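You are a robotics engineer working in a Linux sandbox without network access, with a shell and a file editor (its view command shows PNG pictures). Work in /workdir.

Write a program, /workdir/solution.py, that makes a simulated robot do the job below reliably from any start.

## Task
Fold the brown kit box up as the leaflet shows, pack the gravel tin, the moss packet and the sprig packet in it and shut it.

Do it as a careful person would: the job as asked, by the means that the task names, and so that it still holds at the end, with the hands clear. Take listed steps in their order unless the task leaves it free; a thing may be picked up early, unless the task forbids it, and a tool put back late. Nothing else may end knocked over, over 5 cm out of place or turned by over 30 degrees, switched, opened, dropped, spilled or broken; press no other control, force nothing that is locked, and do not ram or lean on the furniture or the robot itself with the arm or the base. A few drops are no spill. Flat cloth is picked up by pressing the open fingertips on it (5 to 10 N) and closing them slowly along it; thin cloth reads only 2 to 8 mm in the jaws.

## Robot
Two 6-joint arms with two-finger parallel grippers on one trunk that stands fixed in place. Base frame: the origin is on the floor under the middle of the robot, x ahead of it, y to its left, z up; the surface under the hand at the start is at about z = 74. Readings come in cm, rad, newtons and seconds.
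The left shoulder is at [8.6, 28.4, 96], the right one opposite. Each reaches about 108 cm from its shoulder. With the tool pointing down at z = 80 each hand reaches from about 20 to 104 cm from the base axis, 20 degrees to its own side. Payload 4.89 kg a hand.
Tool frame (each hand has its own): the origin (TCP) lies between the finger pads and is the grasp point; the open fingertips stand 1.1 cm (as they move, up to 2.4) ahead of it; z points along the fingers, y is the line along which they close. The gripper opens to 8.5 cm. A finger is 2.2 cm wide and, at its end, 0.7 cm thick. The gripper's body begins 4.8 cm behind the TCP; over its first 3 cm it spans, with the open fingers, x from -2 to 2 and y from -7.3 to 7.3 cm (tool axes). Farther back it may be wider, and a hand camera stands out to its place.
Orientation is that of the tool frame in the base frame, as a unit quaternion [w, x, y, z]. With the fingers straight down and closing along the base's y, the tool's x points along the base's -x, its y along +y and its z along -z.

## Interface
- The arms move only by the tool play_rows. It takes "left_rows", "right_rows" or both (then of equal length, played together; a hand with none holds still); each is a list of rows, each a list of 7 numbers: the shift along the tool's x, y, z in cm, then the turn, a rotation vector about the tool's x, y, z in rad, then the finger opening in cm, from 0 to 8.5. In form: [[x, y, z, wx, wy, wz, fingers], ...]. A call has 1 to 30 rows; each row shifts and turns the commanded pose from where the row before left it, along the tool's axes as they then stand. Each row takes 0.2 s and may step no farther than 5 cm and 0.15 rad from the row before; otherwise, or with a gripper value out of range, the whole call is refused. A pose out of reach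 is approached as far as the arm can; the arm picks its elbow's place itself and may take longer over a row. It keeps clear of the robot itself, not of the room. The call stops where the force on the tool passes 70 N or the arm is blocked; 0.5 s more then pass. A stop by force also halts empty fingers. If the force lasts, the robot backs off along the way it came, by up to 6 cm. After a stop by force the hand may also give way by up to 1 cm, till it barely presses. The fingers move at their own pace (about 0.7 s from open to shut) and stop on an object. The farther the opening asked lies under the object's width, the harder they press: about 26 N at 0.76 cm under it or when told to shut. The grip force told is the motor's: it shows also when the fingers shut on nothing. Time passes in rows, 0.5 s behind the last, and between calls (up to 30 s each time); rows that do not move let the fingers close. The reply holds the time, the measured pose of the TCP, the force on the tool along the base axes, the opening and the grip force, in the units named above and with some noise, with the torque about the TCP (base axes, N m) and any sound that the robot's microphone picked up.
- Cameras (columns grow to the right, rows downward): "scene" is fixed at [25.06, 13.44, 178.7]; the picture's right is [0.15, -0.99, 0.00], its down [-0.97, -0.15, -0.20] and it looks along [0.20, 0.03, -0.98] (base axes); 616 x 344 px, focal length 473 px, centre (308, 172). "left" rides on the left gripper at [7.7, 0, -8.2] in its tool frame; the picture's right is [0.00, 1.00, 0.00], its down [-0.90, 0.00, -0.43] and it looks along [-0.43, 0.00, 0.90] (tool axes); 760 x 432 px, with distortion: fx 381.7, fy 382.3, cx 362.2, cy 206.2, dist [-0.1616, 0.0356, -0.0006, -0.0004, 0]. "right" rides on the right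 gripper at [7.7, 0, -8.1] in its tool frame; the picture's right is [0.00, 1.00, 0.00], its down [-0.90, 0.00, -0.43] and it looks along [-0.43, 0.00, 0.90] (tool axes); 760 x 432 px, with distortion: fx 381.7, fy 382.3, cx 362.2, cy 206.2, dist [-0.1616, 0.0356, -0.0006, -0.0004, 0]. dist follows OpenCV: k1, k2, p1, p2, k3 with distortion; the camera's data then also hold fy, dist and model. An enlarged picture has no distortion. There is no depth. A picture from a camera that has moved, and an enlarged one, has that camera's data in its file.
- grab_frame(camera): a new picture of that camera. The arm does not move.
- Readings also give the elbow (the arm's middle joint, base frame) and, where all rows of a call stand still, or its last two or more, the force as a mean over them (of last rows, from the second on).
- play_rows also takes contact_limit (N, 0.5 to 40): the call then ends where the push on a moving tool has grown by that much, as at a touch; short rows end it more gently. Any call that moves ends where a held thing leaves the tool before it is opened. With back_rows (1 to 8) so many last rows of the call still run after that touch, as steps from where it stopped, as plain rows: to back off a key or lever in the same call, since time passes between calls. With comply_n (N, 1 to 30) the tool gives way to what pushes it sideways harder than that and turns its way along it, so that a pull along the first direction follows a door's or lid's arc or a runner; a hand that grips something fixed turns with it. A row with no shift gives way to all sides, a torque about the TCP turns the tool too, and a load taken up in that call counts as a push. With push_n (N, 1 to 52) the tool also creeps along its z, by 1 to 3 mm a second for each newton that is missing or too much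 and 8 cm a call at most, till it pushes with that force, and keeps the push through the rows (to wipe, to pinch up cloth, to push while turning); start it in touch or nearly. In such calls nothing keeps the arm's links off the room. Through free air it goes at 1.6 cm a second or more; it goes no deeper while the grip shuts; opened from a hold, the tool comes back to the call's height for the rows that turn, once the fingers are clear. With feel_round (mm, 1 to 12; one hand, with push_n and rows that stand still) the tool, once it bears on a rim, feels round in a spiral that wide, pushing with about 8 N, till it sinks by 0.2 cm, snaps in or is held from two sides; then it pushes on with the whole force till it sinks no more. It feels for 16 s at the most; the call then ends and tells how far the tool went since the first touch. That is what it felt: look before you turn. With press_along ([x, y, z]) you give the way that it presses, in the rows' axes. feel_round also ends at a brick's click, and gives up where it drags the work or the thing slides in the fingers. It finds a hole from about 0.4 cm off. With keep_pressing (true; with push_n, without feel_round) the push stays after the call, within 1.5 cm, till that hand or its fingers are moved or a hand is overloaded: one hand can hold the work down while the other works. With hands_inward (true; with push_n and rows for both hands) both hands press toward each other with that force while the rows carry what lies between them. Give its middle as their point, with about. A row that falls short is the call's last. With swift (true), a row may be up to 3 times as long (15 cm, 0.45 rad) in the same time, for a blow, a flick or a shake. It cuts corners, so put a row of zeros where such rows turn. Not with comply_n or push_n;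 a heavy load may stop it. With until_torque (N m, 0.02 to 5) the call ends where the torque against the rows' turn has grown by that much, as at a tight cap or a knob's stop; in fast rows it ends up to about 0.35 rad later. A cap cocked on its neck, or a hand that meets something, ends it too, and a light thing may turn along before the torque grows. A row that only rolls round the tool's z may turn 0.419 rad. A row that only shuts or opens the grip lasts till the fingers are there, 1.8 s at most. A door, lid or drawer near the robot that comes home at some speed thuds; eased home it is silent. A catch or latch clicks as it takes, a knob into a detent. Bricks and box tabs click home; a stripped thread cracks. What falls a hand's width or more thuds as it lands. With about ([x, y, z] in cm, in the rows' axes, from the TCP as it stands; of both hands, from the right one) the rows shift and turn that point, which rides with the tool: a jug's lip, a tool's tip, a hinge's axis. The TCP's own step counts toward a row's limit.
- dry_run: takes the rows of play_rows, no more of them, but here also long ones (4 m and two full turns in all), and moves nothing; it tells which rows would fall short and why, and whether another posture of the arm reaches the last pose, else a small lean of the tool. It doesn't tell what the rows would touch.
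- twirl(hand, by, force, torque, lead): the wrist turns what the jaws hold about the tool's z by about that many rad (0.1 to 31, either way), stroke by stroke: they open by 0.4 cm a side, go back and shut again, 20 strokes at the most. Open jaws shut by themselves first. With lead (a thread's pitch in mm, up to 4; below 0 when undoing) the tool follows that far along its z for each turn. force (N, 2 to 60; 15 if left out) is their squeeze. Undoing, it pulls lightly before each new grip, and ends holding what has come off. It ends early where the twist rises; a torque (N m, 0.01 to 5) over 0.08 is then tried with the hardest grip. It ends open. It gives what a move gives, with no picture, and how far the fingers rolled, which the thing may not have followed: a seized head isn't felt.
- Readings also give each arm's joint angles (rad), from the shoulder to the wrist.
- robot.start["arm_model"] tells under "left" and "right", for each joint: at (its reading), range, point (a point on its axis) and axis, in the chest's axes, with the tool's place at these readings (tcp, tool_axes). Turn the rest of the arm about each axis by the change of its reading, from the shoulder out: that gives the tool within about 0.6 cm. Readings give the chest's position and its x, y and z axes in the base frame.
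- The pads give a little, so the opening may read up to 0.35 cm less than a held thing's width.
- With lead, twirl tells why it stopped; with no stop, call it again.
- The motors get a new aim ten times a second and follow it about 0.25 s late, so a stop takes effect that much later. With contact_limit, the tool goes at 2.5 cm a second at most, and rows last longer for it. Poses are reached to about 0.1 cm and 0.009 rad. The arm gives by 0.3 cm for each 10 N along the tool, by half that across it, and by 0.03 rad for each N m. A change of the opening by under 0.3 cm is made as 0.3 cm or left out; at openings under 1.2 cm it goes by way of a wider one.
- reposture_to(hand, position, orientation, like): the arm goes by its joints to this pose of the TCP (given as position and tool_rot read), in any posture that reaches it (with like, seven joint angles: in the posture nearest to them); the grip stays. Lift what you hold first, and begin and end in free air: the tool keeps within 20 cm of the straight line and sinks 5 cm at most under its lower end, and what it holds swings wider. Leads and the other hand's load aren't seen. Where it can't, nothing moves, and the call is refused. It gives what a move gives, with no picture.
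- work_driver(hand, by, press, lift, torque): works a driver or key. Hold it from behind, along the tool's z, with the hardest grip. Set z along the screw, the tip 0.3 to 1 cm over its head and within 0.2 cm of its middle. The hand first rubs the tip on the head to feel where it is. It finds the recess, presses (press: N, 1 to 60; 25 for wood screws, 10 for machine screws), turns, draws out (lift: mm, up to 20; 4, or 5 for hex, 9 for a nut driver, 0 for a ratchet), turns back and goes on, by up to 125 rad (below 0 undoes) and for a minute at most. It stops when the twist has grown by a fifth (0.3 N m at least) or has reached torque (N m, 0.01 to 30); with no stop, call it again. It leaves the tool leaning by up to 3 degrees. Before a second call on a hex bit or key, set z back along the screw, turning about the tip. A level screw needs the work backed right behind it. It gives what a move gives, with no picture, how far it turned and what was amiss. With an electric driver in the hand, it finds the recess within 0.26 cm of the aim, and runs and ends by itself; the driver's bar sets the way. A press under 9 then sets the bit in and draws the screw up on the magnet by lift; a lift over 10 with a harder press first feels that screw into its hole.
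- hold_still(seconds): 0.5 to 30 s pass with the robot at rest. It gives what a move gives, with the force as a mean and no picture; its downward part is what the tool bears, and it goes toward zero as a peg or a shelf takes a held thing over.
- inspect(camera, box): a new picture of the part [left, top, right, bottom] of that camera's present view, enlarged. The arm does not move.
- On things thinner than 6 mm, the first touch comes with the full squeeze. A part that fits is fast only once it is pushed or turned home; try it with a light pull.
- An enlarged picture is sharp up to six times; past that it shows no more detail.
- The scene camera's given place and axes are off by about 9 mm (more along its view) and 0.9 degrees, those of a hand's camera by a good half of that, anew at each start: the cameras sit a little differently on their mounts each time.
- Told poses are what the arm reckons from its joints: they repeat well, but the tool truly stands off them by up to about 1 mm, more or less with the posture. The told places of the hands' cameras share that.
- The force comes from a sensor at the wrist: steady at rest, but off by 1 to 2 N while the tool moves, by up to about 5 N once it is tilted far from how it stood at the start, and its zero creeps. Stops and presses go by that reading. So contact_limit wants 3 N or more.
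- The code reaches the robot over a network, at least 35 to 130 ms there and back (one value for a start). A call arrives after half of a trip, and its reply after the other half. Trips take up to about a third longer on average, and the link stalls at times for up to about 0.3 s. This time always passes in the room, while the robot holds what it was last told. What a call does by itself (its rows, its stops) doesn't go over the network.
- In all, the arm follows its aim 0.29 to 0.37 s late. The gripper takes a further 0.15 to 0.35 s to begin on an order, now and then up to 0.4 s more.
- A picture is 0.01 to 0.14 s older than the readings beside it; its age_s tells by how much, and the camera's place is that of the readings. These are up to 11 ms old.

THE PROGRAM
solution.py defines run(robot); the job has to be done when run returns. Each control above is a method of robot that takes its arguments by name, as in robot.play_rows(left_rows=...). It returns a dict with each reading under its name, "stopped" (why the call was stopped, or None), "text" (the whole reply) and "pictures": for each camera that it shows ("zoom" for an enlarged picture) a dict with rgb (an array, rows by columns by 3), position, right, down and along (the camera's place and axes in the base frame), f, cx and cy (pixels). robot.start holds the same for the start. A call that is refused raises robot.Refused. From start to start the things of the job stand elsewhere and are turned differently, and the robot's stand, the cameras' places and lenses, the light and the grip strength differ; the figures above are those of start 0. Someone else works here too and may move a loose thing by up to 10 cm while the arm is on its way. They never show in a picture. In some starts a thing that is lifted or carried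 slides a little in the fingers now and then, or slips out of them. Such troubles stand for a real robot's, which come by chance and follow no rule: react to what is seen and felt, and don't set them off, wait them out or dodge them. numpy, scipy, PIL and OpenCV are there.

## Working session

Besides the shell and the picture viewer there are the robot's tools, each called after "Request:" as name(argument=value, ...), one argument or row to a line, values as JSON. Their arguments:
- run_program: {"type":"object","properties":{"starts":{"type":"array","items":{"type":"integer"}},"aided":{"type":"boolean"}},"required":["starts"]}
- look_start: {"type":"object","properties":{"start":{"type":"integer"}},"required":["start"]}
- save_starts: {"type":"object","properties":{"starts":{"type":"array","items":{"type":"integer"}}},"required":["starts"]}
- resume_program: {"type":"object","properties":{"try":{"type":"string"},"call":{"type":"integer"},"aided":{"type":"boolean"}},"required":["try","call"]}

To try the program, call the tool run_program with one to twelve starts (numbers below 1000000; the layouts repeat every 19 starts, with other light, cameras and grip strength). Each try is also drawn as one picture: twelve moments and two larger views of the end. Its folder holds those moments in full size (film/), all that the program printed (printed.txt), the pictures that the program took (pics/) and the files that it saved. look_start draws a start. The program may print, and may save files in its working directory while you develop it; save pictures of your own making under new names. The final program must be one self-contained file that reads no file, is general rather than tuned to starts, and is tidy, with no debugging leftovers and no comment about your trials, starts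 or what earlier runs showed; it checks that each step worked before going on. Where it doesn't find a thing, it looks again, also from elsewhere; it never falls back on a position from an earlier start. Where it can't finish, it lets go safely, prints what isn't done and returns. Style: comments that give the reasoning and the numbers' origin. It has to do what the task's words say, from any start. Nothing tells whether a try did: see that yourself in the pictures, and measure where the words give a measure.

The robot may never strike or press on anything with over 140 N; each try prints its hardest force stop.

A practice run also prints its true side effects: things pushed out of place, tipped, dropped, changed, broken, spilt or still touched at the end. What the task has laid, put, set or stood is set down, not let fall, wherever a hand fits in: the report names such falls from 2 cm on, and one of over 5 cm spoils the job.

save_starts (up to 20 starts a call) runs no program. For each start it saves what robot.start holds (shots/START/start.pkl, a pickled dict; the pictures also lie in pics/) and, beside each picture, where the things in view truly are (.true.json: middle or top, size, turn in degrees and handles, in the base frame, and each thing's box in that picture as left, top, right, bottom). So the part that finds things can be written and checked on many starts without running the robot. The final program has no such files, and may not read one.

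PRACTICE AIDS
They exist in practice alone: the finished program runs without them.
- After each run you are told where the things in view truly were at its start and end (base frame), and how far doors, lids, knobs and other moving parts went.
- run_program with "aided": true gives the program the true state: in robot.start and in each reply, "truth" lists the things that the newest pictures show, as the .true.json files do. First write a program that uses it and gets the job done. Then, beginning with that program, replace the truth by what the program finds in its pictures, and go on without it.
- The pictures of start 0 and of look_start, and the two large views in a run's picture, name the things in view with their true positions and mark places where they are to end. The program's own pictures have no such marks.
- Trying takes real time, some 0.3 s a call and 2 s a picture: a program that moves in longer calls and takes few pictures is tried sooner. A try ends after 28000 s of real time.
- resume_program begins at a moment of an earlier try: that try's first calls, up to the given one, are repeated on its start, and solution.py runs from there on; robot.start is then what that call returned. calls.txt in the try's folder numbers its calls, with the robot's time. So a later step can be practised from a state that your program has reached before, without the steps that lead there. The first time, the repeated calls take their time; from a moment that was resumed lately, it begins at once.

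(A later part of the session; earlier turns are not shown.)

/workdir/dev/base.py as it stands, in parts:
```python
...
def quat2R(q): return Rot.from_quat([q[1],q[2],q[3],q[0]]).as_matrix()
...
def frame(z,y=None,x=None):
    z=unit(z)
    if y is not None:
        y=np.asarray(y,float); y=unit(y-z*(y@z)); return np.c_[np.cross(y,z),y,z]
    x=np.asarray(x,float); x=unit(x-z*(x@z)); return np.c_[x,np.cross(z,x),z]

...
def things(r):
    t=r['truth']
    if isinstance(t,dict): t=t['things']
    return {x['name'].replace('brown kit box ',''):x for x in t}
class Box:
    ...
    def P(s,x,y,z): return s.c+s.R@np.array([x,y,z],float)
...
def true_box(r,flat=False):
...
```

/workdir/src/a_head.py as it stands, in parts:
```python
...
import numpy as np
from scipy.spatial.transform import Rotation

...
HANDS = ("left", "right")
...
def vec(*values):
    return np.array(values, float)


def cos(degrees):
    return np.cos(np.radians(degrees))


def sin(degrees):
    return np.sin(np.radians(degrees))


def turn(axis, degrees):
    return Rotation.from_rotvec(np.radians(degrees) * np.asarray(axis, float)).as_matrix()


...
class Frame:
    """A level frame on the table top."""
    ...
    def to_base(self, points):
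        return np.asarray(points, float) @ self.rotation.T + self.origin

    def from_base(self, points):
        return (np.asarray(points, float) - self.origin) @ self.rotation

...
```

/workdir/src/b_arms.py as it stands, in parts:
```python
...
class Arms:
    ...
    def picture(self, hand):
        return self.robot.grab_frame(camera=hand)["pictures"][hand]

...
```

View /workdir/pics/m.png

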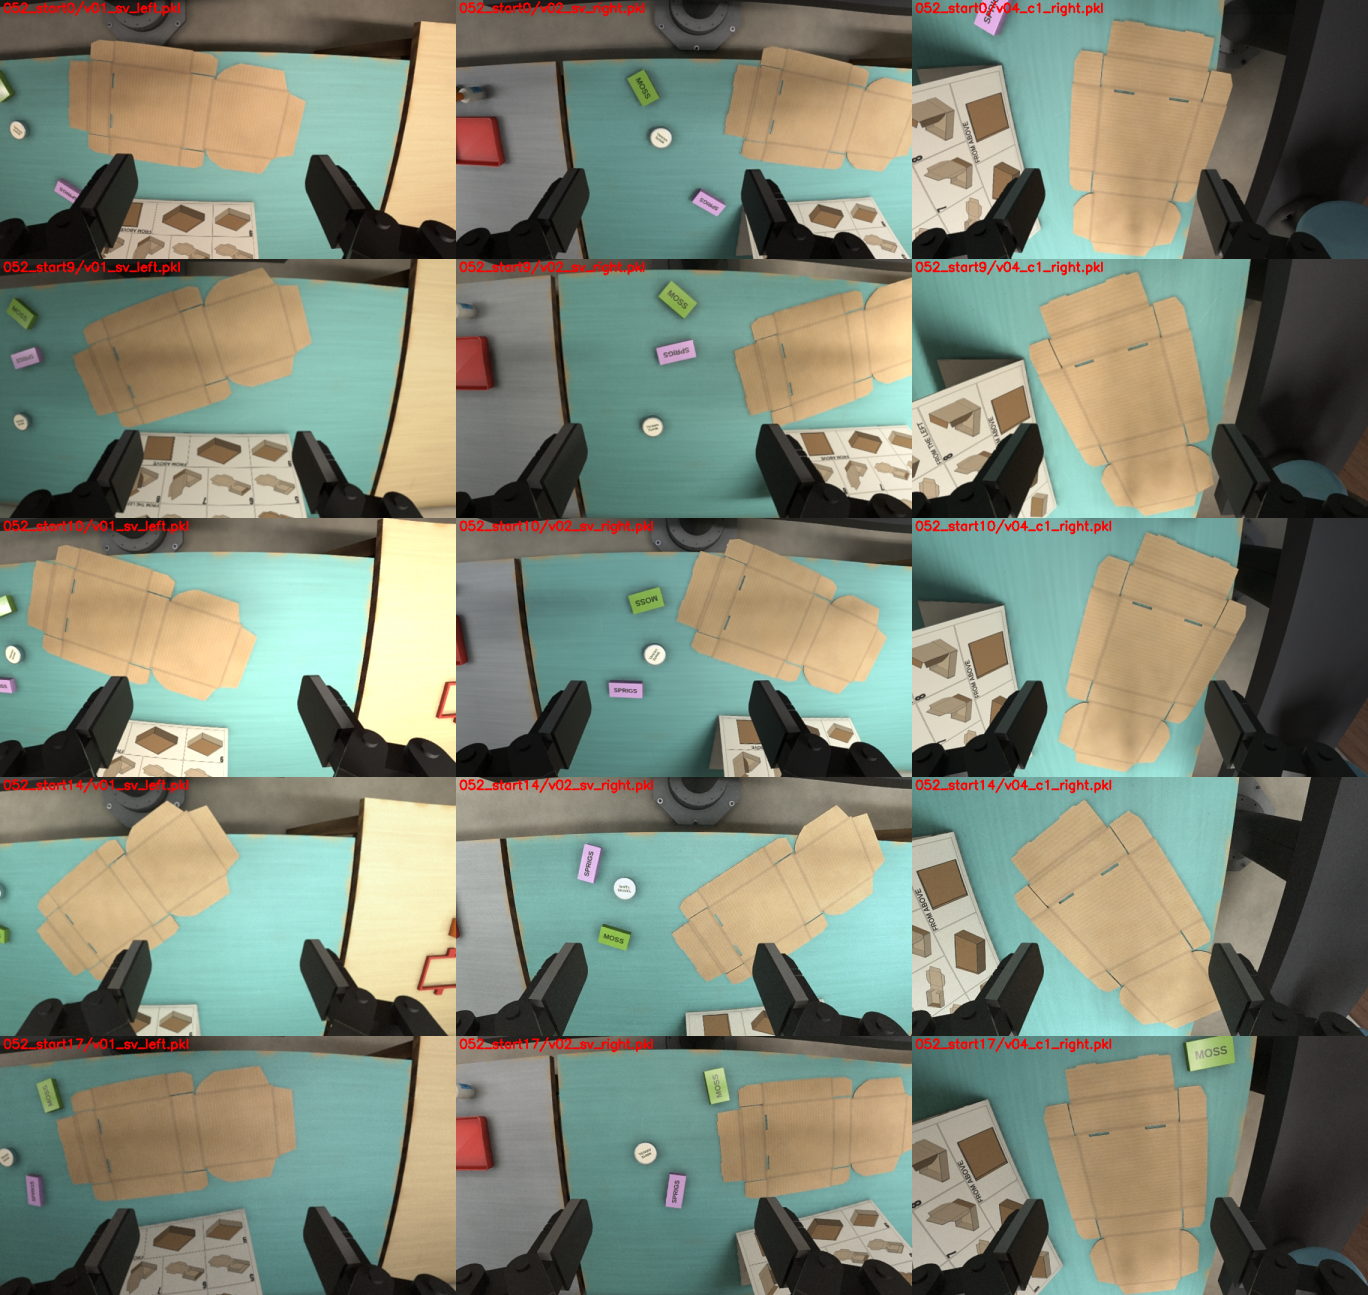

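```bash
cd /workdir; cat > dev/data.py <<'E'
import pickle,glob,numpy as np,cv2
exec(open('/workdir/dev/base.py').read().split('class Bot')[0])
exec('PIV='+open('/workdir/dev/base.py').read().split('PIV=',1)[1])
def load(s,run=52):
    out={}
    for f in sorted(glob.glob(f'/workdir/runs/{run:03d}_start{s}/v*.pkl')):
        out[f.split('/')[-1][4:-4]]=pickle.load(open(f,'rb'))
    return out
def alltruth(D):
    T={}
    for d in D.values(): T.update(things(d))
    return T
def project(p,P):
    d=np.asarray(P,float)-p['position']
    z=d@p['along']; x=(d@p['right'])/z; y=(d@p['down'])/z
    if 'dist' in p and p['dist'] is not None:
        k1,k2,p1,p2,k3=p['dist']; r2=x*x+y*y; s=1+k1*r2+k2*r2*r2+k3*r2**3
        x,y=x*s+2*p1*x*y+p2*(r2+2*x*x),y*s+p1*(r2+2*y*y)+2*p2*x*y
    return np.stack([p['f']*x+p['cx'],p.get('fy',p['f'])*y+p['cy']],-1)
E
python3 - <<'E'
exec(open('/workdir/dev/data.py').read())
for s in (0,2,9,10,14,17):
    D=load(s); T=alltruth(D); B=true_box({'truth':list(T.values())},True)
    for k,d in D.items():
        if k not in('sv_left','sv_right','c1_right','moss_right','grav_right'): continue
        p=d['p']; im=cv2.GaussianBlur(p['rgb'].astype(np.float32),(0,0),1.0)+4
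        u=np.log(im[...,0]/im[...,1]); v=np.log(im[...,2]/im[...,1]); g=im[...,1]
        teal=(u<-0.2)&(g>50)&(np.abs(v)<0.4)
        tu,tv,tg=np.median(u[teal]),np.median(v[teal]),np.median(g[teal])
        def at(P):
            q=project(p,np.array(P)).round().astype(int); ok=(q[:,0]>=0)&(q[:,0]<760)&(q[:,1]>=0)&(q[:,1]<300)&((np.array(P)-p['position'])@p['along']>0.6*np.linalg.norm(np.array(P)-p['position'],axis=1))
            if ok.sum()<len(P)/2: return '-'
            q=q[ok]; return '(%.2f %.2f %.1f)'%(np.median(u[q[:,1],q[:,0]])-tu,np.median(v[q[:,1],q[:,0]])-tv,np.median(g[q[:,1],q[:,0]])/tg)
        G=np.array([[a,b,0] for a in np.linspace(-1,1,7) for b in np.linspace(-1,1,7)])
        print(s,f'{k:10s} f{p["f"]:.0f} teal {tu:.2f} {tv:.2f} {tg:.0f} u5-95',np.percentile(u[teal]-tu,[2,98]),'br',at([B.P(*(8*x+[0,0,.3])) for x in G]),*[n[:2]+at(np.array(T[n]['centre'])+[0,0,1]+G*1.4) for n in('gravel tin','moss packet','sprig packet')])
E
```

```text
0 sv_left    f382 teal -0.30 -0.07 184 u5-95 [-0.06  0.06] br (0.53 -0.25 0.8) gr(0.38 -0.06 1.0) mo- sp-
0 sv_right   f382 teal -0.35 -0.05 146 u5-95 [-0.05  0.09] br (0.54 -0.24 1.1) gr(0.38 -0.06 1.6) mo(0.08 -0.78 1.0) sp-
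0 c1_right   f382 teal -0.33 -0.05 170 u5-95 [-0.06  0.08] br (0.51 -0.25 0.9) gr- mo- sp(0.56 0.28 1.1)
0 grav_right f382 teal -0.35 -0.05 158 u5-95 [-0.05  0.05] br - gr(0.39 -0.07 1.5) mo- sp-
0 moss_right f382 teal -0.34 -0.05 145 u5-95 [-0.05  0.1 ] br - gr- mo(0.07 -0.83 1.1) sp-
2 sv_left    f382 teal -0.34 -0.09 188 u5-95 [-0.06  0.08] br (0.51 -0.25 0.8) gr- mo- sp(0.56 0.28 0.8)
2 sv_right   f382 teal -0.38 -0.07 134 u5-95 [-0.03  0.11] br (0.54 -0.25 1.0) gr(0.40 -0.06 1.2) mo(0.07 -0.76 1.0) sp(0.60 0.28 1.1)
2 c1_right   f382 teal -0.38 -0.07 136 u5-95 [-0.04  0.1 ] br (0.54 -0.25 1.0) gr- mo- sp(0.60 0.28 1.1)
2 grav_right f382 teal -0.38 -0.06 129 u5-95 [-0.03  0.06] br - gr(0.42 -0.07 1.5) mo- sp(0.58 0.26 1.2)
2 moss_right f382 teal -0.38 -0.05 144 u5-95 [-0.04  0.12] br - gr- mo(0.08 -0.82 1.0) sp-
9 sv_left    f382 teal -0.35 -0.08 151 u5-95 [-0.06  0.1 ] br (0.54 -0.26 0.8) gr(0.38 -0.07 1.0) mo(0.11 -0.58 0.8) sp(0.52 0.23 0.9)
9 sv_right   f382 teal -0.35 -0.08 151 u5-95 [-0.05  0.09] br (0.54 -0.24 1.1) gr(0.39 -0.06 1.4) mo(0.14 -0.61 1.1) sp(0.56 0.27 1.1)
9 c1_right   f382 teal -0.34 -0.07 180 u5-95 [-0.05  0.08] br (0.52 -0.25 0.9) gr- mo- sp-
9 grav_right f382 teal -0.37 -0.07 144 u5-95 [-0.04  0.06] br - gr(0.40 -0.07 1.4) mo- sp-
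9 moss_right f382 teal -0.34 -0.07 146 u5-95 [-0.06  0.09] br - gr- mo(0.08 -0.79 1.1) sp-
10 sv_left    f382 teal -0.32 -0.07 234 u5-95 [-0.07  0.08] br (0.51 -0.26 0.7) gr(0.33 -0.04 1.0) mo(0.32 -0.01 1.1) sp(0.56 0.28 0.8)
10 sv_right   f382 teal -0.37 -0.04 159 u5-95 [-0.05  0.1 ] br (0.53 -0.25 1.0) gr(0.37 -0.04 1.5) mo(0.09 -0.71 1.0) sp(0.57 0.27 1.0)
10 c1_right   f382 teal -0.36 -0.04 180 u5-95 [-0.06  0.08] br (0.52 -0.25 0.9) gr- mo- sp-
10 grav_right f382 teal -0.37 -0.04 160 u5-95 [-0.04  0.05] br - gr(0.40 -0.07 1.4) mo- sp-
10 moss_right f382 teal -0.37 -0.04 155 u5-95 [-0.04  0.06] br (0.54 -0.25 1.1) gr- mo(0.09 -0.80 1.1) sp-
14 sv_left    f382 teal -0.37 -0.06 211 u5-95 [-0.05  0.1 ] br (0.51 -0.23 0.9) gr- mo- sp-
14 sv_right   f382 teal -0.36 -0.04 185 u5-95 [-0.05  0.1 ] br (0.49 -0.22 1.0) gr(0.33 0.03 1.3) mo(0.08 -0.79 1.0) sp(0.51 0.25 1.0)
14 c1_right   f382 teal -0.36 -0.04 187 u5-95 [-0.05  0.09] br (0.50 -0.23 1.0) gr- mo- sp-
14 grav_right f382 teal -0.35 -0.05 183 u5-95 [-0.05  0.05] br - gr(0.32 0.02 1.4) mo- sp(0.49 0.23 1.1)
14 moss_right f382 teal -0.37 -0.05 196 u5-95 [-0.05  0.06] br - gr- mo(0.09 -0.80 1.0) sp-
17 sv_left    f382 teal -0.35 -0.04 142 u5-95 [-0.06  0.1 ] br (0.54 -0.27 0.8) gr(0.40 -0.09 1.2) mo(0.20 -0.44 1.1) sp(0.57 0.27 0.8)
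17 sv_right   f382 teal -0.35 -0.06 149 u5-95 [-0.05  0.1 ] br (0.53 -0.25 1.0) gr(0.39 -0.06 1.5) mo(0.21 -0.37 1.3) sp(0.57 0.28 1.0)
17 c1_right   f382 teal -0.36 -0.05 146 u5-95 [-0.05  0.11] br (0.54 -0.25 1.0) gr- mo(0.22 -0.38 1.3) sp-
17 grav_right f382 teal -0.36 -0.05 158 u5-95 [-0.05  0.06] br - gr(0.40 -0.07 1.5) mo- sp-
17 moss_right f382 teal -0.36 -0.05 148 u5-95 [-0.04  0.11] br - gr- mo(0.10 -0.80 1.1) sp-
```

```bash
cd /workdir; python3 - <<'E'
exec(open('/workdir/dev/data.py').read())
for n in range(19):
    s=pickle.load(open(f'/workdir/shots/{n}/start.pkl','rb'))
    o=''
    for h in('left','right'):
        p=s['pictures'][h]; R=quat2R(s[h+'_tool_rot']); 
        o+=f" {R.T@(np.array(p['position'])-s[h+'_position'])} {R.T@np.array(p['along'])} f{p['f']:.0f} {p['cx']:.0f} {p['cy']:.0f} {p['dist'][0]:.2f} {p['rgb'].shape[:2]}"
    print(n,o, np.array(s['left_position']),np.array(s['right_position']))
E
```

```text
0  [ 7.65  0.04 -8.06] [-0.43  0.    0.9 ] f382 362 206 -0.16 (432, 760) [ 7.87  0.04 -8.14] [-0.43  0.    0.9 ] f382 362 206 -0.16 (432, 760) [ 60.87  38.89 100.84] [ 63.97 -12.87 100.14]
1  [ 7.68 -0.01 -8.07] [-0.43 -0.    0.9 ] f382 362 206 -0.16 (432, 760) [ 7.76  0.08 -8.13] [-0.43 -0.    0.9 ] f382 362 206 -0.16 (432, 760) [ 57.85  30.72 105.38] [ 65.44 -16.81 103.4 ]
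2  [ 7.73 -0.02 -8.07] [-0.43  0.    0.9 ] f382 362 206 -0.16 (432, 760) [ 7.64 -0.12 -8.18] [-0.43  0.    0.9 ] f382 362 206 -0.16 (432, 760) [ 56.02  -1.77 104.11] [ 48.22 -47.62 105.01]
3  [ 7.68 -0.03 -8.09] [-0.43 -0.    0.9 ] f382 362 206 -0.16 (432, 760) [ 7.61  0.07 -8.15] [-0.43 -0.    0.9 ] f382 362 206 -0.16 (432, 760) [ 62.52  35.88 100.32] [ 54.4  -13.31  99.69]
4  [ 7.7   0.   -8.06] [-0.43  0.    0.9 ] f382 362 206 -0.16 (432, 760) [ 7.68 -0.12 -8.15] [-0.43  0.    0.9 ] f382 362 206 -0.16 (432, 760) [ 59.49  32.78 104.14] [ 61.1  -15.23 102.  ]
5  [ 7.67 -0.07 -8.08] [-0.43 -0.    0.9 ] f382 362 206 -0.16 (432, 760) [ 7.69  0.12 -8.16] [-0.43 -0.    0.9 ] f382 362 206 -0.16 (432, 760) [ 61.09  32.44 106.43] [ 65.44 -18.66  99.07]
6  [ 7.67 -0.05 -8.07] [-0.43 -0.    0.9 ] f382 362 206 -0.16 (432, 760) [ 7.67  0.11 -8.15] [-0.43 -0.    0.9 ] f382 362 206 -0.16 (432, 760) [ 59.58  12.68 102.75] [ 54.3  -41.48 101.09]
7  [ 7.72 -0.03 -8.07] [-0.43 -0.    0.9 ] f382 362 206 -0.16 (432, 760) [ 7.61  0.04 -8.15] [-0.43  0.    0.9 ] f382 362 206 -0.16 (432, 760) [ 63.08  22.04 108.04] [ 63.56 -31.94 103.98]
8  [ 7.72  0.01 -8.08] [-0.43 -0.    0.9 ] f382 362 206 -0.16 (432, 760) [ 7.61 -0.09 -8.17] [-0.43 -0.    0.9 ] f382 362 206 -0.16 (432, 760) [63.67 37.85 99.95] [ 51.9  -21.2  104.42]
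9  [ 7.74  0.02 -8.09] [-0.43  0.    0.9 ] f382 362 206 -0.16 (432, 760) [ 7.64 -0.1  -8.17] [-0.43  0.    0.9 ] f382 362 206 -0.16 (432, 760) [ 52.79  32.37 103.84] [ 53.16 -17.76  98.8 ]
10  [ 7.65  0.   -8.08] [-0.43  0.    0.9 ] f382 362 206 -0.16 (432, 760) [ 7.75  0.11 -8.16] [-0.43  0.    0.9 ] f382 362 206 -0.16 (432, 760) [ 55.21   9.73 104.05] [ 63.86 -40.68 101.75]
11  [ 7.62 -0.02 -8.05] [-0.43  0.    0.9 ] f382 362 206 -0.16 (432, 760) [ 7.75  0.17 -8.16] [-0.43  0.    0.9 ] f382 362 206 -0.16 (432, 760) [ 53.79  37.73 102.04] [ 64.49 -16.39 100.77]
12  [ 7.74 -0.01 -8.11] [-0.43  0.    0.9 ] f382 362 206 -0.16 (432, 760) [ 7.61 -0.06 -8.14] [-0.43  0.    0.9 ] f382 362 206 -0.16 (432, 760) [ 52.24  20.31 100.67] [ 51.08 -23.05 106.27]
13  [ 7.72 -0.02 -8.06] [-0.43 -0.    0.9 ] f382 362 206 -0.16 (432, 760) [ 7.65 -0.12 -8.15] [-0.43 -0.    0.9 ] f382 362 206 -0.16 (432, 760) [ 52.84  18.82 106.33] [ 57.25 -25.51 103.93]
14  [ 7.66  0.05 -8.07] [-0.43 -0.    0.9 ] f382 362 206 -0.16 (432, 760) [ 7.73  0.07 -8.18] [-0.43  0.    0.9 ] f382 362 206 -0.16 (432, 760) [ 55.49   7.84 103.02] [ 52.85 -48.96 105.44]
15  [ 7.7   0.03 -8.08] [-0.43  0.    0.9 ] f382 362 206 -0.16 (432, 760) [ 7.72 -0.09 -8.12] [-0.43 -0.    0.9 ] f382 362 206 -0.16 (432, 760) [ 63.98  17.   101.8 ] [ 51.08 -23.13 104.34]
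16  [ 7.68  0.03 -8.09] [-0.43 -0.    0.9 ] f382 362 206 -0.16 (432, 760) [ 7.79 -0.01 -8.16] [-0.43 -0.    0.9 ] f382 362 206 -0.16 (432, 760) [ 54.62  12.72 106.29] [ 55.52 -38.22 100.1 ]
17  [ 7.72  0.01 -8.08] [-0.43 -0.    0.9 ] f382 362 206 -0.16 (432, 760) [ 7.62 -0.07 -8.15] [-0.43  0.    0.9 ] f382 362 206 -0.16 (432, 760) [ 57.49  33.82 101.4 ] [ 53.54 -16.48 101.96]
18  [ 7.67  0.04 -8.08] [-0.43  0.    0.9 ] f382 362 206 -0.16 (432, 760) [ 7.79 -0.05 -8.16] [-0.43  0.    0.9 ] f382 362 206 -0.16 (432, 760) [ 61.75  20.34 106.27] [ 53.1  -17.85 105.98]
```

```bash
cd /workdir; cat > src/c_shapes.py <<'E'
# ---------------------------------------------------------------- shapes

# Measures of the kit's blank, in the box frame. The hinges lie in the middle of the card.
CARD = 0.3
HALF_X, HALF_Y = 9.15, 9.65  # the floor
WALL = 5.3
EAR_HINGE = 9.35
FRONT_END = -20.9  # the tips of the inner wall's tabs
LID_HINGE, FLAP_HINGE, FLAP_END = 14.95, 33.25, 37.7
WING_HINGE, WING_END = 8.67, 13.3
RIM = WALL + CARD  # the walls' tops over the table
SIDES = {"far": 1, "near": -1}
ENDS = {"front": -1, "back": 1}

Panel = namedtuple("Panel", "parent hinge outward outline")


def mirrored(*half):
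    return [(sign * x, y) for x, y in half for sign in (1, -1)]


def list_panels():
    """The panels, each after the one it hangs on; all outlines are convex."""
    panels = {
        "floor": Panel(None, (0, 0), Y, mirrored((HALF_X, -HALF_Y), (HALF_X, HALF_Y))),
        "front wall": Panel("floor", (0, -HALF_Y), -Y, mirrored((9.15, -HALF_Y), (9.15, -14.96))),
        "wall top": Panel("front wall", (0, -14.96), -Y, mirrored((8.9, -14.96), (8.9, -15.63))),
        "inner wall": Panel("wall top", (0, -15.63), -Y, mirrored((8.9, -15.63), (8.6, -20.6))),
        "back wall": Panel("floor", (0, HALF_Y), Y, mirrored((9.15, HALF_Y), (9.15, LID_HINGE))),
        "lid": Panel("back wall", (0, LID_HINGE), Y,
                     mirrored((WING_HINGE, LID_HINGE), (WING_HINGE, FLAP_HINGE))),
        "flap": Panel("lid", (0, FLAP_HINGE), Y, mirrored((8.2, FLAP_HINGE), (7.2, FLAP_END))),
    }
    top = HALF_X + WALL
    wing = [(WING_HINGE, 15.75), (10.4, 16.2), (11.9, 17.2), (12.95, 18.8), (WING_END, 20.7),
            (WING_END, 31.1), (WING_HINGE, 33.0)]
    for side, sx in SIDES.items():
        panels[f"{side} side"] = Panel("floor", (sx * HALF_X, 0), sx * X, [
            (sx * x, sy * EAR_HINGE) for x in (HALF_X, top) for sy in (1, -1)])
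        for end, sy in ENDS.items():
            ear = [(9.3, EAR_HINGE), (top, EAR_HINGE), (top, 13.45), (top - 1, 15.25), (9.3, 15.25)]
            panels[f"{side} {end} ear"] = Panel(f"{side} side", (0, sy * EAR_HINGE), sy * Y,
                                                [(sx * x, sy * y) for x, y in ear])
        panels[f"{side} tab"] = Panel("inner wall", (0, -20.6), -Y, [
            (sx * x, y) for x in (3.4, 6.8) for y in (-20.6, FRONT_END)])
        panels[f"{side} wing"] = Panel("lid", (sx * WING_HINGE, 0), sx * X,
                                       [(sx * x, y) for x, y in wing])
    return panels


PANELS = list_panels()


def prism(outline, height):
    return np.array([(x, y, z) for z in (0, height) for x, y in outline], float)


def box_solids(folds):
    """The corners of every panel in the box frame, with the creases bent by `folds`."""
    placed, solids = {None: (np.eye(3), np.zeros(3))}, []
    for name, panel in PANELS.items():
        rotation, offset = placed[panel.parent]
        if folds.get(name):
            hinge = vec(*panel.hinge, CARD / 2)
            bend = turn(np.cross(panel.outward, Z), folds[name])
            rotation, offset = rotation @ bend, offset + rotation @ (hinge - bend @ hinge)
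        placed[name] = rotation, offset
        solids.append(prism(panel.outline, CARD) @ rotation.T + offset)
    return solids


# The things to pack: length along their own x, width, and where they go in the box.
Item = namedtuple("Item", "length width spot")
ITEM_HEIGHT = 2.0
ITEMS = {
    "moss packet": Item(7.5, 4.5, (-3.2, -2.8)),
    "sprig packet": Item(8.5, 4.0, (0.0, 4.0)),
    "gravel tin": Item(5.3, 5.3, (4.4, -2.8)),
}


def item_solid(name):
    length, width, _ = ITEMS[name]
    if length == width:
        outline = [(width / 2 * cos(a), width / 2 * sin(a)) for a in range(0, 360, 20)]
    else:
        outline = mirrored((length / 2, -width / 2), (length / 2, width / 2))
    return prism(outline, ITEM_HEIGHT)


E
cat > src/d_eyes.py <<'E'
# ---------------------------------------------------------------- eyes

class View:
    """One picture of a hand's camera, freed of distortion and sorted into colours.

    Colours are told apart by log(R/G) and log(B/G), which shade leaves alone, and are taken
    relative to the teal table top, which cancels the camera's colour cast.
    """

    SIZE = (960, 560)  # holds the whole picture once its barrel distortion is undone
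    CARD_EDGE = 0.28  # half the way from the table's colour to the card's

    def __init__(self, picture, hand, mounts):
        self.hand, self.mounts = hand, mounts
        self.told_position = vec(*picture["position"])
        self.told_axes = np.column_stack([picture[key] for key in ("right", "down", "along")])
        self.focal, self.centre = picture["f"], np.array(self.SIZE) / 2
        lens = vec([picture["f"], 0, picture["cx"]],
                   [0, picture.get("fy", picture["f"]), picture["cy"]], [0, 0, 1])
        pinhole = vec([self.focal, 0, self.centre[0]], [0, self.focal, self.centre[1]], [0, 0, 1])
        maps = cv2.initUndistortRectifyMap(lens, vec(*picture.get("dist", [0] * 5)), None,
                                           pinhole, self.SIZE, cv2.CV_32FC1)
        smooth = cv2.GaussianBlur(np.asarray(picture["rgb"], np.float32), (0, 0), 0.9)
        red, green, blue = np.moveaxis(cv2.remap(smooth, *maps, cv2.INTER_LINEAR) + 4, 2, 0)
        u, v = np.log(red / green), np.log(blue / green)
        lit = green > 28
        table = lit & (u < -0.17) & (np.abs(v + 0.06) < 0.2)
        table_u, table_v, table_green = ([np.median(part[table]) for part in (u, v, green)]
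                                         if table.sum() > 2000 else (-0.35, -0.06, 150))
        u, v = u - table_u, v - table_v
        self.off_table = np.hypot(u, v).astype(np.float32)
        # Typical (u, v): card (0.53, -0.25), moss (0.1, -0.8) and (0.2, -0.4) in glare,
        # sprigs (0.56, 0.27), the tin's white lid (0.38, -0.05).
        self.colour = {
            "table": lit & (self.off_table < 0.2),
            "card": lit & (u > 0.36) & (u < 0.8) & (v < -0.15) & (v > -0.55),
            "moss packet": lit & (u < 0.3) & (v < -0.25),
            "sprig packet": lit & (u > 0.36) & (v > 0.14) & (green > 0.35 * table_green),
            "gravel tin": (np.abs(u - 0.37) < 0.13) & (np.abs(v + 0.02) < 0.12)
                          & (green > 0.7 * table_green),
        }

    def camera(self):
        """Where the camera truly is: its told pose, put right by the error of its mount."""
        mount = self.mounts[self.hand]
        return (self.told_position + self.told_axes @ mount[:3],
                self.told_axes @ turn(mount[3:], 1))

    def project(self, points):
        """Pixels of points in the base frame; NaN for those beside or behind the camera."""
        position, axes = self.camera()
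        local = (points - position) @ axes
        depth = np.where(local[..., 2:] > 1, local[..., 2:], np.nan)
        return self.centre + self.focal * local[..., :2] / depth

    def on_level(self, pixels, height):
        position, axes = self.camera()
        rays = np.insert((pixels - self.centre) / self.focal, 2, 1, axis=-1) @ axes.T
        return position + rays * (height - position[2]) / rays[..., 2:]

    @staticmethod
    def sample(image, pixels):
        pixels = np.nan_to_num(pixels, nan=-9).astype(np.float32)
        return cv2.remap(image.astype(np.float32), pixels, None, cv2.INTER_LINEAR)

    def hulls(self, solids):
        """All corners' pixels, and for each solid the indices of those round its outline."""
        pixels = self.project(np.concatenate(solids))
        hulls, first = [], 0
        for solid in solids:
            own = pixels[first:first + len(solid)].astype(np.float32)
            if not np.isnan(own).any():
                hulls.append(first + cv2.convexHull(own, returnPoints=False).ravel())
            first += len(solid)
        return pixels, hulls

    def cover(self, solids):
        pixels, hulls = self.hulls(solids)
        mask = np.zeros(self.SIZE[::-1], np.uint8)
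        for hull in hulls:
            cv2.fillConvexPoly(mask, np.int32(16 * pixels[hull]), 1, shift=4)
        return mask

    def count(self, cover, colour):
        return cv2.countNonZero(cover & self.colour[colour].view(np.uint8))

    def card_edges(self, solids, reach):
        """Pair the model's outline with the card's edge against the table, `reach` px around.

        Gives the two corners of each piece of outline and the edge's pixel. An edge against
        anything else, such as a finger or the floor, is left out.
        """
        pixels, hulls = self.hulls(solids)
        pieces = [(a, b, part) for hull in hulls for a, b in zip(hull, np.roll(hull, -1))
                  for length in [min(np.linalg.norm(pixels[b] - pixels[a]), 2000)]
                  for part in np.arange(3, length - 2, 6) / length]
        if not pieces:
            return np.zeros(0, int), np.zeros(0, int), np.zeros((0, 2))
        a, b, part = map(np.array, zip(*pieces))
        along = pixels[b] - pixels[a]
        points = pixels[a] + part[:, None] * along
        outward = along[:, ::-1] * (1, -1) / np.linalg.norm(along, axis=1, keepdims=True)

        def across(image, offsets):
            return self.sample(image, points[:, None] + offsets[:, None] * outward[:, None])

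        offsets = np.arange(-reach, reach + 1.0)
        level = across(self.off_table, offsets) - self.CARD_EDGE
        crossing = ((level[:, :-1] > 0) & (level[:, 1:] <= 0)
                    & (across(self.colour["card"], offsets[:-1] - 2.5) > 0.5)
                    & (across(self.colour["table"], offsets[1:] + 2.5) > 0.5))
        nearest = np.where(crossing, np.abs(offsets[:-1] + 0.5), np.inf).argmin(axis=1)
        in_the_open = across(self.cover(solids), vec(2, 5)).max(axis=1) < 0.5
        found = np.flatnonzero(crossing.any(axis=1) & in_the_open)
        inner, outer = level[found, nearest[found]], level[found, nearest[found] + 1]
        offset = offsets[nearest[found]] + inner / (inner - outer)
        return a[found], b[found], points[found] + offset[:, None] * outward[found]

    def misses(self, solids, edges):
        """How many pixels each edge lies outside its piece of the outline."""
        a, b, seen = edges
        pixels = self.project(np.concatenate(solids))
        along, to_edge = pixels[b] - pixels[a], seen - pixels[a]
        return np.nan_to_num((to_edge[:, 0] * along[:, 1] - to_edge[:, 1] * along[:, 0])
                             / np.linalg.norm(along, axis=1))

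    def patches(self, colour, height, least, most):
        """The middles of the patches of a colour that cover `least` to `most` cm2."""
        mask = cv2.morphologyEx(self.colour[colour].view(np.uint8), cv2.MORPH_CLOSE,
                                np.ones((5, 5)))
        for contour in cv2.findContours(mask, cv2.RETR_LIST, cv2.CHAIN_APPROX_SIMPLE)[0]:
            outline = self.on_level(contour[:, 0].astype(float), height)[:, :2]
            moments = cv2.moments(outline.astype(np.float32))
            if least < moments["m00"] < most:
                yield moments["m10"] / moments["m00"], moments["m01"] / moments["m00"]


def climb(score, guess, strides, halvings=4):
    """Step each value up and down while `score` grows, then halve the strides."""
    best, top = vec(*guess), score(guess)
    for halving in range(halvings):
        steps = [sign * step / 2**halving for step in np.diag(strides) if step.any()
                 for sign in (1, -1)]
        for _ in range(12):
            before = top
            for step in steps:
                value = score(best + step)
                if value > top:
                    best, top = best + step, value
            if top == before:
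                break
    return best, top


def overlap(views, solids, colour):
    """Pixels of the right colour inside the model's outline, less those of its background."""
    total = 0
    for view in views:
        cover = view.cover(solids)
        total += view.count(cover, colour) - view.count(cover, "table")
        if colour != "card":
            total -= view.count(cover, "card")
    return total


def fit_edges(views, solids_of, guess, spread, reaches=(12, 6, 3, 3)):
    """Least squares of the outline's misses, with `spread` as the guess's uncertainty.

    Gives the values, their standard errors and each view's misses.
    """
    values = guess
    for reach in reaches:
        solids = solids_of(values)
        edges = [view.card_edges(solids, reach) for view in views]

        def misses(values):
            solids = solids_of(values)
            return [view.misses(solids, found) for view, found in zip(views, edges)]

        fit = least_squares(lambda values: np.concatenate([*misses(values),
                                                           (values - guess) / spread]),
                            values, x_scale=spread, loss="cauchy", f_scale=reach / 3, max_nfev=12)
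        values = fit.x
    errors = np.sqrt(np.diag(np.linalg.pinv(fit.jac.T @ fit.jac + np.diag(0.1 / spread**2))))
    return values, errors, misses(values)


E
sed -i 's/^from scipy.spatial.transform import Rotation/from scipy.optimize import least_squares\nfrom scipy.spatial.transform import Rotation/' src/a_head.py
cat > dev/vt.py <<'E'
import time
exec(open('/workdir/dev/data.py').read())
_Frame=None
for f in('a_head','b_arms','c_shapes','d_eyes'): exec(open(f'/workdir/src/{f}.py').read())
def truth_frame(T,flat=True):
    B=true_box({'truth':list(T.values())},flat); return np.array([B.c[0],B.c[1],np.degrees(B.a)])
def calib(D,keys,zs=0.01,mounts=None):
    mounts={h:np.zeros(6) for h in HANDS}
    views=[View(D[k]['p'],D[k]['hand'],mounts) for k in keys]
    flat=box_solids({})
    def at(v): 
        F=Frame(*v[:3],74); return [F.to_base(s) for s in flat]
    starts=[(x,y,a) for v in views[:2] for x,y in v.patches('card',74.3,300,3000) for a in range(0,360,30)]
    starts=[(x+6*sin(a),y-6*cos(a),a) for x,y,a in starts]
    sc=lambda v:overlap(views[:2],at(v),'card')
    starts.sort(key=sc,reverse=True)
    best=max((climb(sc,s,(4,4,8)) for s in starts[:4]),key=lambda r:r[1])[0]
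    def solids(v):
        mounts['left'],mounts['right']=v[4:10],v[10:16]
        F=Frame(*v[:4]); return [F.to_base(s) for s in flat]
    g=np.r_[best,74,np.zeros(12)]; sp=np.r_[5,5,10,zs,[.5]*12]
    v,e,m=fit_edges(views,solids,g,sp,(20,12,6,3,3))
    return views,best,v,e,m
E
python3 - <<'E'
exec(open('/workdir/dev/vt.py').read())
for s in (0,2,9,10,14,17):
    D=load(s); T=alltruth(D); t=truth_frame(T)
    t0=time.time()
    views,best,v,e,m=calib(D,['sv_left','sv_right','c1_left','c1_right','c2_left','c2_right'],1.0)
    w=lambda a:np.r_[a[:2],(a[2]+180)%360-180]
    print(s,t,'coarse',w(best-t),'fine',w(v[:3]-t),'z',v[3].round(2),'L',v[4:10],'R',v[10:],'t%.1f'%(time.time()-t0))
    print('   err',e,[(len(x),x.std().round(2)) for x in m])
E
```

```text
0 [42.49 22.5  -8.43] coarse [-1.11  0.24 -0.57] fine [-0.17 -0.08 -0.58] z 73.88 L [ 0.05  0.5   0.67 -0.72 -0.44  0.2 ] R [ 0.68  0.03 -0.37  0.31 -0.53  0.29] t0.5
   err [0.01 0.02 0.04 0.15 0.05 0.11 0.15 0.08 0.06 0.06 0.05 0.11 0.15 0.07 0.07 0.04] [(138, np.float64(1.02)), (117, np.float64(0.87)), (146, np.float64(0.96)), (153, np.float64(0.9)), (113, np.float64(1.06)), (82, np.float64(0.79))]
2 [38.64 -2.13 -2.11] coarse [-0.01 -0.84 -0.89] fine [ 0.04 -0.1   0.04] z 73.75 L [ 0.38  0.28 -0.14  0.34  0.2   0.12] R [ 0.29  0.5  -0.29  0.65  0.05 -0.4 ] t0.5
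   err [0.01 0.01 0.04 0.12 0.05 0.1  0.12 0.07 0.06 0.05 0.06 0.1  0.12 0.07 0.07 0.05] [(122, np.float64(0.91)), (147, np.float64(0.88)), (160, np.float64(0.7)), (157, np.float64(0.7)), (116, np.float64(0.98)), (116, np.float64(0.94))]
9 [39.78 24.74 17.99] coarse [-0.2   0.56  0.01] fine [-0.05  0.05  0.  ] z 73.27 L [ 0.14 -0.61 -0.05 -0.1  -0.25 -0.31] R [ 0.23  0.18  1.6  -0.04 -0.09 -0.16] t0.5
   err [0.01 0.01 0.04 0.11 0.08 0.08 0.1  0.07 0.09 0.05 0.05 0.07 0.1  0.06 0.06 0.04] [(166, np.float64(0.83)), (136, np.float64(0.94)), (176, np.float64(0.75)), (188, np.float64(0.85)), (146, np.float64(0.95)), (115, np.float64(1.53))]
10 [ 39.28  11.65 -18.57] coarse [-0.52 -0.41 -0.43] fine [-0.25  0.1  -0.69] z 73.88 L [0.14 0.77 0.51 0.29 0.18 0.98] R [ 0.35  0.64 -0.06  0.36  0.24  0.8 ] t0.6
   err [0.01 0.01 0.05 0.14 0.06 0.09 0.13 0.08 0.07 0.06 0.05 0.11 0.13 0.08 0.05 0.05] [(155, np.float64(0.86)), (145, np.float64(0.88)), (170, np.float64(0.85)), (155, np.float64(0.93)), (132, np.float64(1.15)), (130, np.float64(1.07))]
14 [50.08  9.59 33.85] coarse [-0.63  0.38  0.15] fine [-0.04 -0.04 -0.14] z 74.0 L [-0.32  0.29 -0.81 -0.01 -0.2   0.4 ] R [ 0.38  0.18  0.58 -0.33 -0.28  0.16] t0.5
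   err [0.01 0.01 0.05 0.14 0.05 0.1  0.13 0.07 0.05 0.05 0.05 0.11 0.13 0.1  0.05 0.06] [(123, np.float64(0.81)), (136, np.float64(0.89)), (139, np.float64(0.73)), (170, np.float64(0.85)), (135, np.float64(0.96)), (143, np.float64(1.09))]
17 [40.21 20.33  7.23] coarse [ 0.39 -0.    0.77] fine [ 0.04 -0.09  0.02] z 73.38 L [ 0.06 -0.    1.09  0.47 -0.48  0.32] R [-0.22  0.2   0.96  0.49  0.61  0.52] t0.6
   err [0.01 0.02 0.04 0.11 0.06 0.08 0.11 0.06 0.07 0.04 0.03 0.09 0.1  0.07 0.04 0.04] [(184, np.float64(0.97)), (154, np.float64(0.77)), (194, np.float64(0.76)), (194, np.float64(0.84)), (158, np.float64(1.1)), (131, np.float64(1.09))]
```

```bash
cd /workdir; cat > dev/outl.py <<'E'
exec(open('/workdir/dev/vt.py').read())
acc=0;wt=0;S=40
Xg,Yg=np.meshgrid(np.arange(-16,16,1/S),np.arange(-22,39,1/S),indexing='ij')
for s in (2,9,14,17,0,10):
    D=load(s); T=alltruth(D); t=truth_frame(T)
    views,best,v,e,m=calib(D,['sv_left','sv_right','c1_left','c1_right','c2_left','c2_right'],0.01)
    print(s,t,v[:3]-t,[truth_frame(things(d)) for d in list(D.values())[:4]],[x.std().round(2) for x in m])
    F=Frame(*v[:4]); P=F.to_base(np.stack([Xg,Yg,Xg*0+0.2],-1))
    for w in views[2:]:
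        px=w.project(P); ok=cv2.dilate(w.colour['card'].view(np.uint8),np.ones((5,5)))|cv2.dilate(w.colour['table'].view(np.uint8),np.ones((5,5)))
        bad=cv2.dilate(1-ok,np.ones((13,13)))
        W=(1-w.sample(bad,px))*w.sample(ok,px)/np.linalg.norm(P-w.camera()[0],axis=-1)**4*1e6
        acc=acc+W*w.sample(np.clip(w.off_table,0,.6),px); wt=wt+W
acc=acc+acc[::-1]; wt=wt+wt[::-1]
A=acc/(wt+1e-6); np.save('/tmp/A.npy',A)
im=cv2.cvtColor(np.uint8(np.clip(A/0.6,0,1)*255),cv2.COLOR_GRAY2BGR)
for p in PANELS.values():
    o=np.array(p.outline); h=cv2.convexHull(np.int32(np.c_[(o[:,1]+22)*S,(o[:,0]+16)*S]))
    cv2.polylines(im,[h],True,(0,0,255),1)
im=im[16*S+2*S:]
cv2.imwrite('/workdir/pics/m.png',np.vstack([im[:,:1250],im[:,-1250:]]))
E
python3 dev/outl.py
```

```text
2 [38.64 -2.13 -2.11] [ 0.04 -0.1   0.04] [array([38.6 , -2.12, -1.84]), array([38.6 , -2.12, -1.84]), array([38.65, -2.12, -2.12]), array([38.65, -2.12, -2.12])] [np.float64(0.92), np.float64(0.85), np.float64(0.75), np.float64(0.74), np.float64(0.99), np.float64(0.9)]
9 [39.78 24.74 17.99] [ 0.01 -0.1  -0.03] [array([39.8, 24.7, 18. ]), array([39.8, 24.7, 18. ]), array([39.78, 24.75, 17.97]), array([39.78, 24.75, 17.97])] [np.float64(0.96), np.float64(0.83), np.float64(1.06), np.float64(0.89), np.float64(1.0), np.float64(0.86)]
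14 [50.08  9.59 33.85] [-0.04 -0.04 -0.14] [array([50.1,  9.6, 34. ]), array([50.1,  9.6, 34. ]), array([50.08,  9.59, 33.83]), array([50.08,  9.59, 33.83])] [np.float64(0.81), np.float64(0.89), np.float64(0.73), np.float64(0.85), np.float64(0.96), np.float64(1.1)]
17 [40.21 20.33  7.23] [ 0.05 -0.16  0.05] [array([40.2, 20.3,  7. ]), array([40.2, 20.3,  7. ]), array([40.21, 20.34,  7.23]), array([40.21, 20.34,  7.23])] [np.float64(1.05), np.float64(0.72), np.float64(0.92), np.float64(0.83), np.float64(0.95), np.float64(0.84)]
0 [42.49 22.5  -8.43] [-0.16 -0.08 -0.59] [array([42.5, 22.5, -8. ]), array([42.5, 22.5, -8. ]), array([42.49, 22.5 , -8.43]), array([42.49, 22.5 , -8.43])] [np.float64(1.03), np.float64(0.88), np.float64(0.94), np.float64(0.92), np.float64(1.05), np.float64(0.8)]
10 [ 39.28  11.65 -18.57] [ -0.25   0.1  359.31] [array([ 39.3 ,  11.67, -18.38]), array([ 39.3 ,  11.67, -18.38]), array([ 39.28,  11.65, -18.56]), array([ 39.28,  11.65, -18.56])] [np.float64(0.85), np.float64(0.9), np.float64(0.87), np.float64(0.94), np.float64(1.12), np.float64(1.09)]
```

View /workdir/pics/m.png

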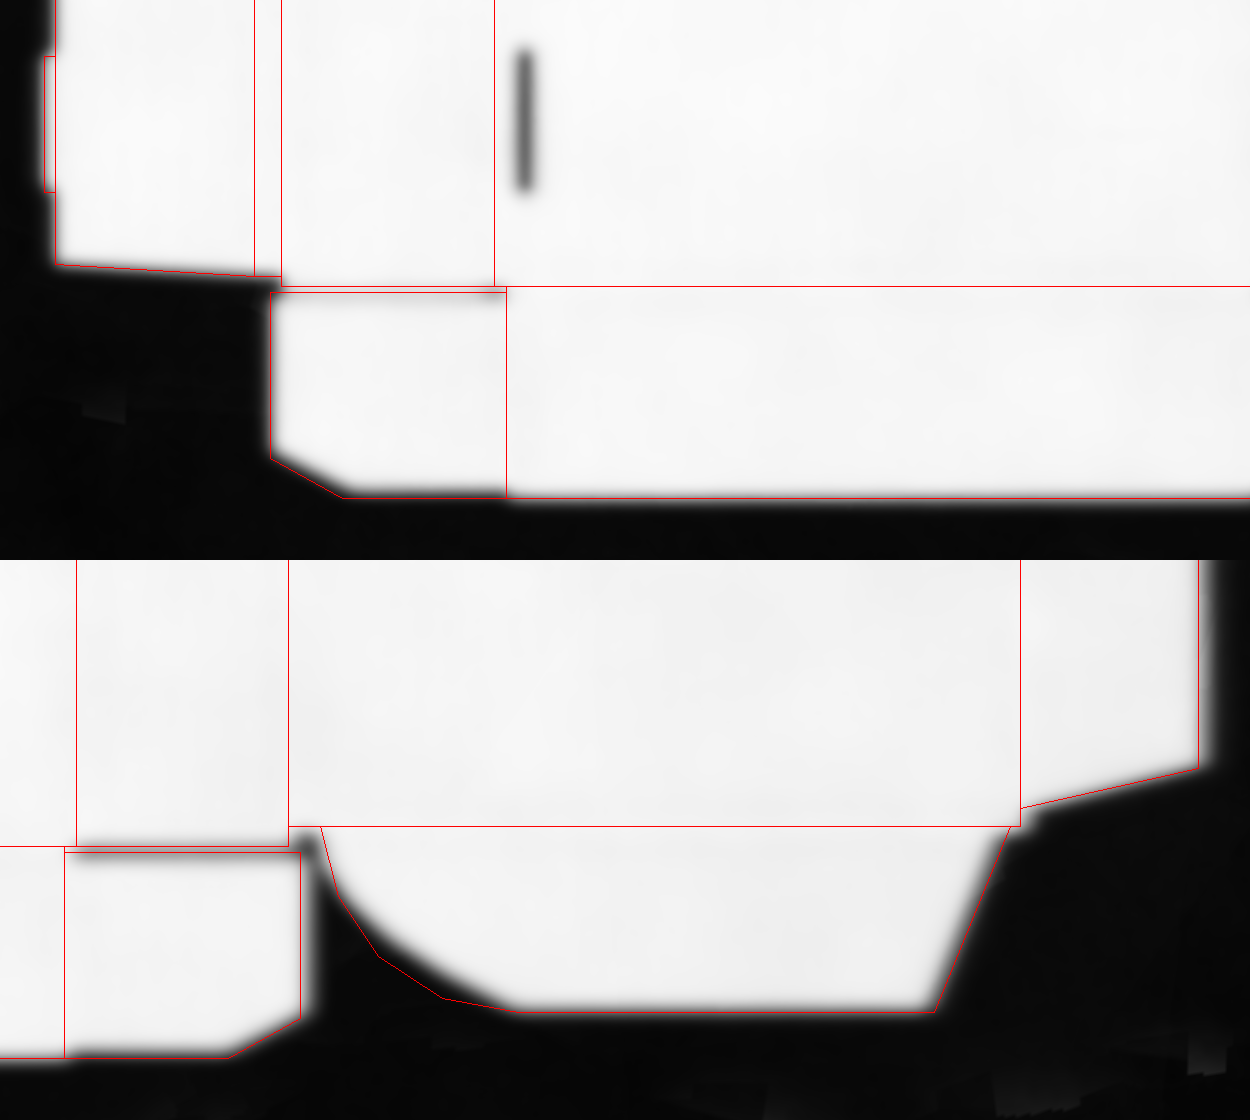

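```bash
cd /workdir; cat > dev/outl2.py <<'E'
exec(open('/workdir/dev/vt.py').read())
acc=0;wt=0;S=40
Xg,Yg=np.meshgrid(np.arange(-16,16,1/S),np.arange(-22,39,1/S),indexing='ij')
flat=box_solids({}); V=np.concatenate(flat); own=np.concatenate([[n]*len(s) for n,s in zip(PANELS,flat)])
R={}
for s in (2,9,14,17,0,10):
    D=load(s); T=alltruth(D); t=truth_frame(T)
    mounts={h:np.zeros(6) for h in HANDS}
    keys=['sv_left','sv_right','c1_left','c1_right','c2_left','c2_right']
    views=[View(D[k]['p'],D[k]['hand'],mounts) for k in keys]
    F=Frame(*t,74); so=[F.to_base(x) for x in flat]
    def solids(v):
        mounts['left'],mounts['right']=v[:6],v[6:]; return so
    v,e,m=fit_edges(views,solids,np.zeros(12),np.ones(12)*.5,(20,12,6,3,3))
    print(s,v,[float(x.std().round(2)) for x in m])
    for w in views:
        a,b,seen=w.card_edges(so,6); ms=w.misses(so,(a,b,seen))
        P=F.from_base(w.on_level(seen,74.15)); dist=(F.to_base(P)-w.camera()[0])@w.camera()[1][:,2]
        for i,j,mm,d in zip(a,b,ms,dist):
            key=tuple(sorted([(float(V[i][1]),abs(float(V[i][0]))),(float(V[j][1]),abs(float(V[j][0])))]))
            R.setdefault(key,[]).append(mm*d/382)
for k in sorted(R):
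    if len(R[k])>8: print(k,len(R[k]),np.median(R[k]).round(3),np.std(R[k]).round(3))
E
python3 dev/outl2.py
```

```text
2 [ 0.31  0.25 -0.41  0.25  0.29  0.19  0.21  0.55 -0.41  0.6   0.18 -0.37] [0.92, 1.01, 0.8, 0.95, 1.0, 1.0]
9 [ 0.08 -0.47 -0.76 -0.2  -0.23 -0.33  0.24  0.41  0.89 -0.04 -0.13 -0.18] [0.87, 0.92, 1.26, 0.94, 0.92, 1.2]
14 [-0.39  0.3  -0.8   0.02 -0.13  0.27  0.35  0.25  0.52 -0.29 -0.21  0.03] [0.79, 0.95, 0.75, 0.91, 0.96, 1.19]
17 [-0.14  0.13  0.43  0.45 -0.27  0.43 -0.26  0.62  0.41  0.62  0.69  0.35] [0.89, 0.91, 0.99, 1.01, 0.87, 1.34]
0 [-0.2   0.56  0.52 -0.66 -0.12 -0.31  0.71  1.08 -0.94  1.11 -0.62  0.05] [0.98, 0.92, 1.06, 1.11, 0.86, 1.35]
10 [ 0.02  0.95  0.34  0.43  0.33  0.38  0.48  0.63 -0.08  0.24  0.19  0.73] [0.89, 1.07, 0.86, 1.38, 1.21, 1.52]
((-20.9, 3.4), (-20.9, 6.8)) 228 0.056 0.126
((-20.6, 8.6), (-20.6, 8.6)) 410 0.093 0.124
((-20.6, 8.6), (-15.63, 8.9)) 295 -0.01 0.161
((-15.25, 9.3), (-15.25, 13.45)) 254 0.017 0.123
((-15.25, 13.45), (-13.45, 14.45)) 102 -0.202 0.081
((-13.45, 14.45), (-9.35, 14.45)) 212 -0.174 0.072
((-9.35, 14.45), (9.35, 14.45)) 1293 0.019 0.084
((9.35, 14.45), (13.45, 14.45)) 282 -0.149 0.07
((13.45, 14.45), (15.25, 13.45)) 139 -0.117 0.109
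((14.95, 8.67), (33.25, 8.67)) 14 0.24 0.069
((15.25, 9.3), (15.25, 13.45)) 271 0.125 0.148
((15.75, 8.67), (16.2, 10.4)) 27 0.153 0.166
((16.2, 10.4), (17.2, 11.9)) 129 -0.287 0.148
((17.2, 11.9), (18.8, 12.95)) 121 -0.501 0.089
((18.8, 12.95), (20.7, 13.3)) 118 -0.279 0.156
((20.7, 13.3), (31.1, 13.3)) 609 -0.049 0.059
((31.1, 13.3), (33.0, 8.67)) 290 -0.18 0.108
((33.25, 8.2), (37.7, 7.2)) 256 0.008 0.083
((33.25, 8.67), (33.25, 8.67)) 23 0.234 0.111
((37.7, 7.2), (37.7, 7.2)) 410 0.075 0.1
```

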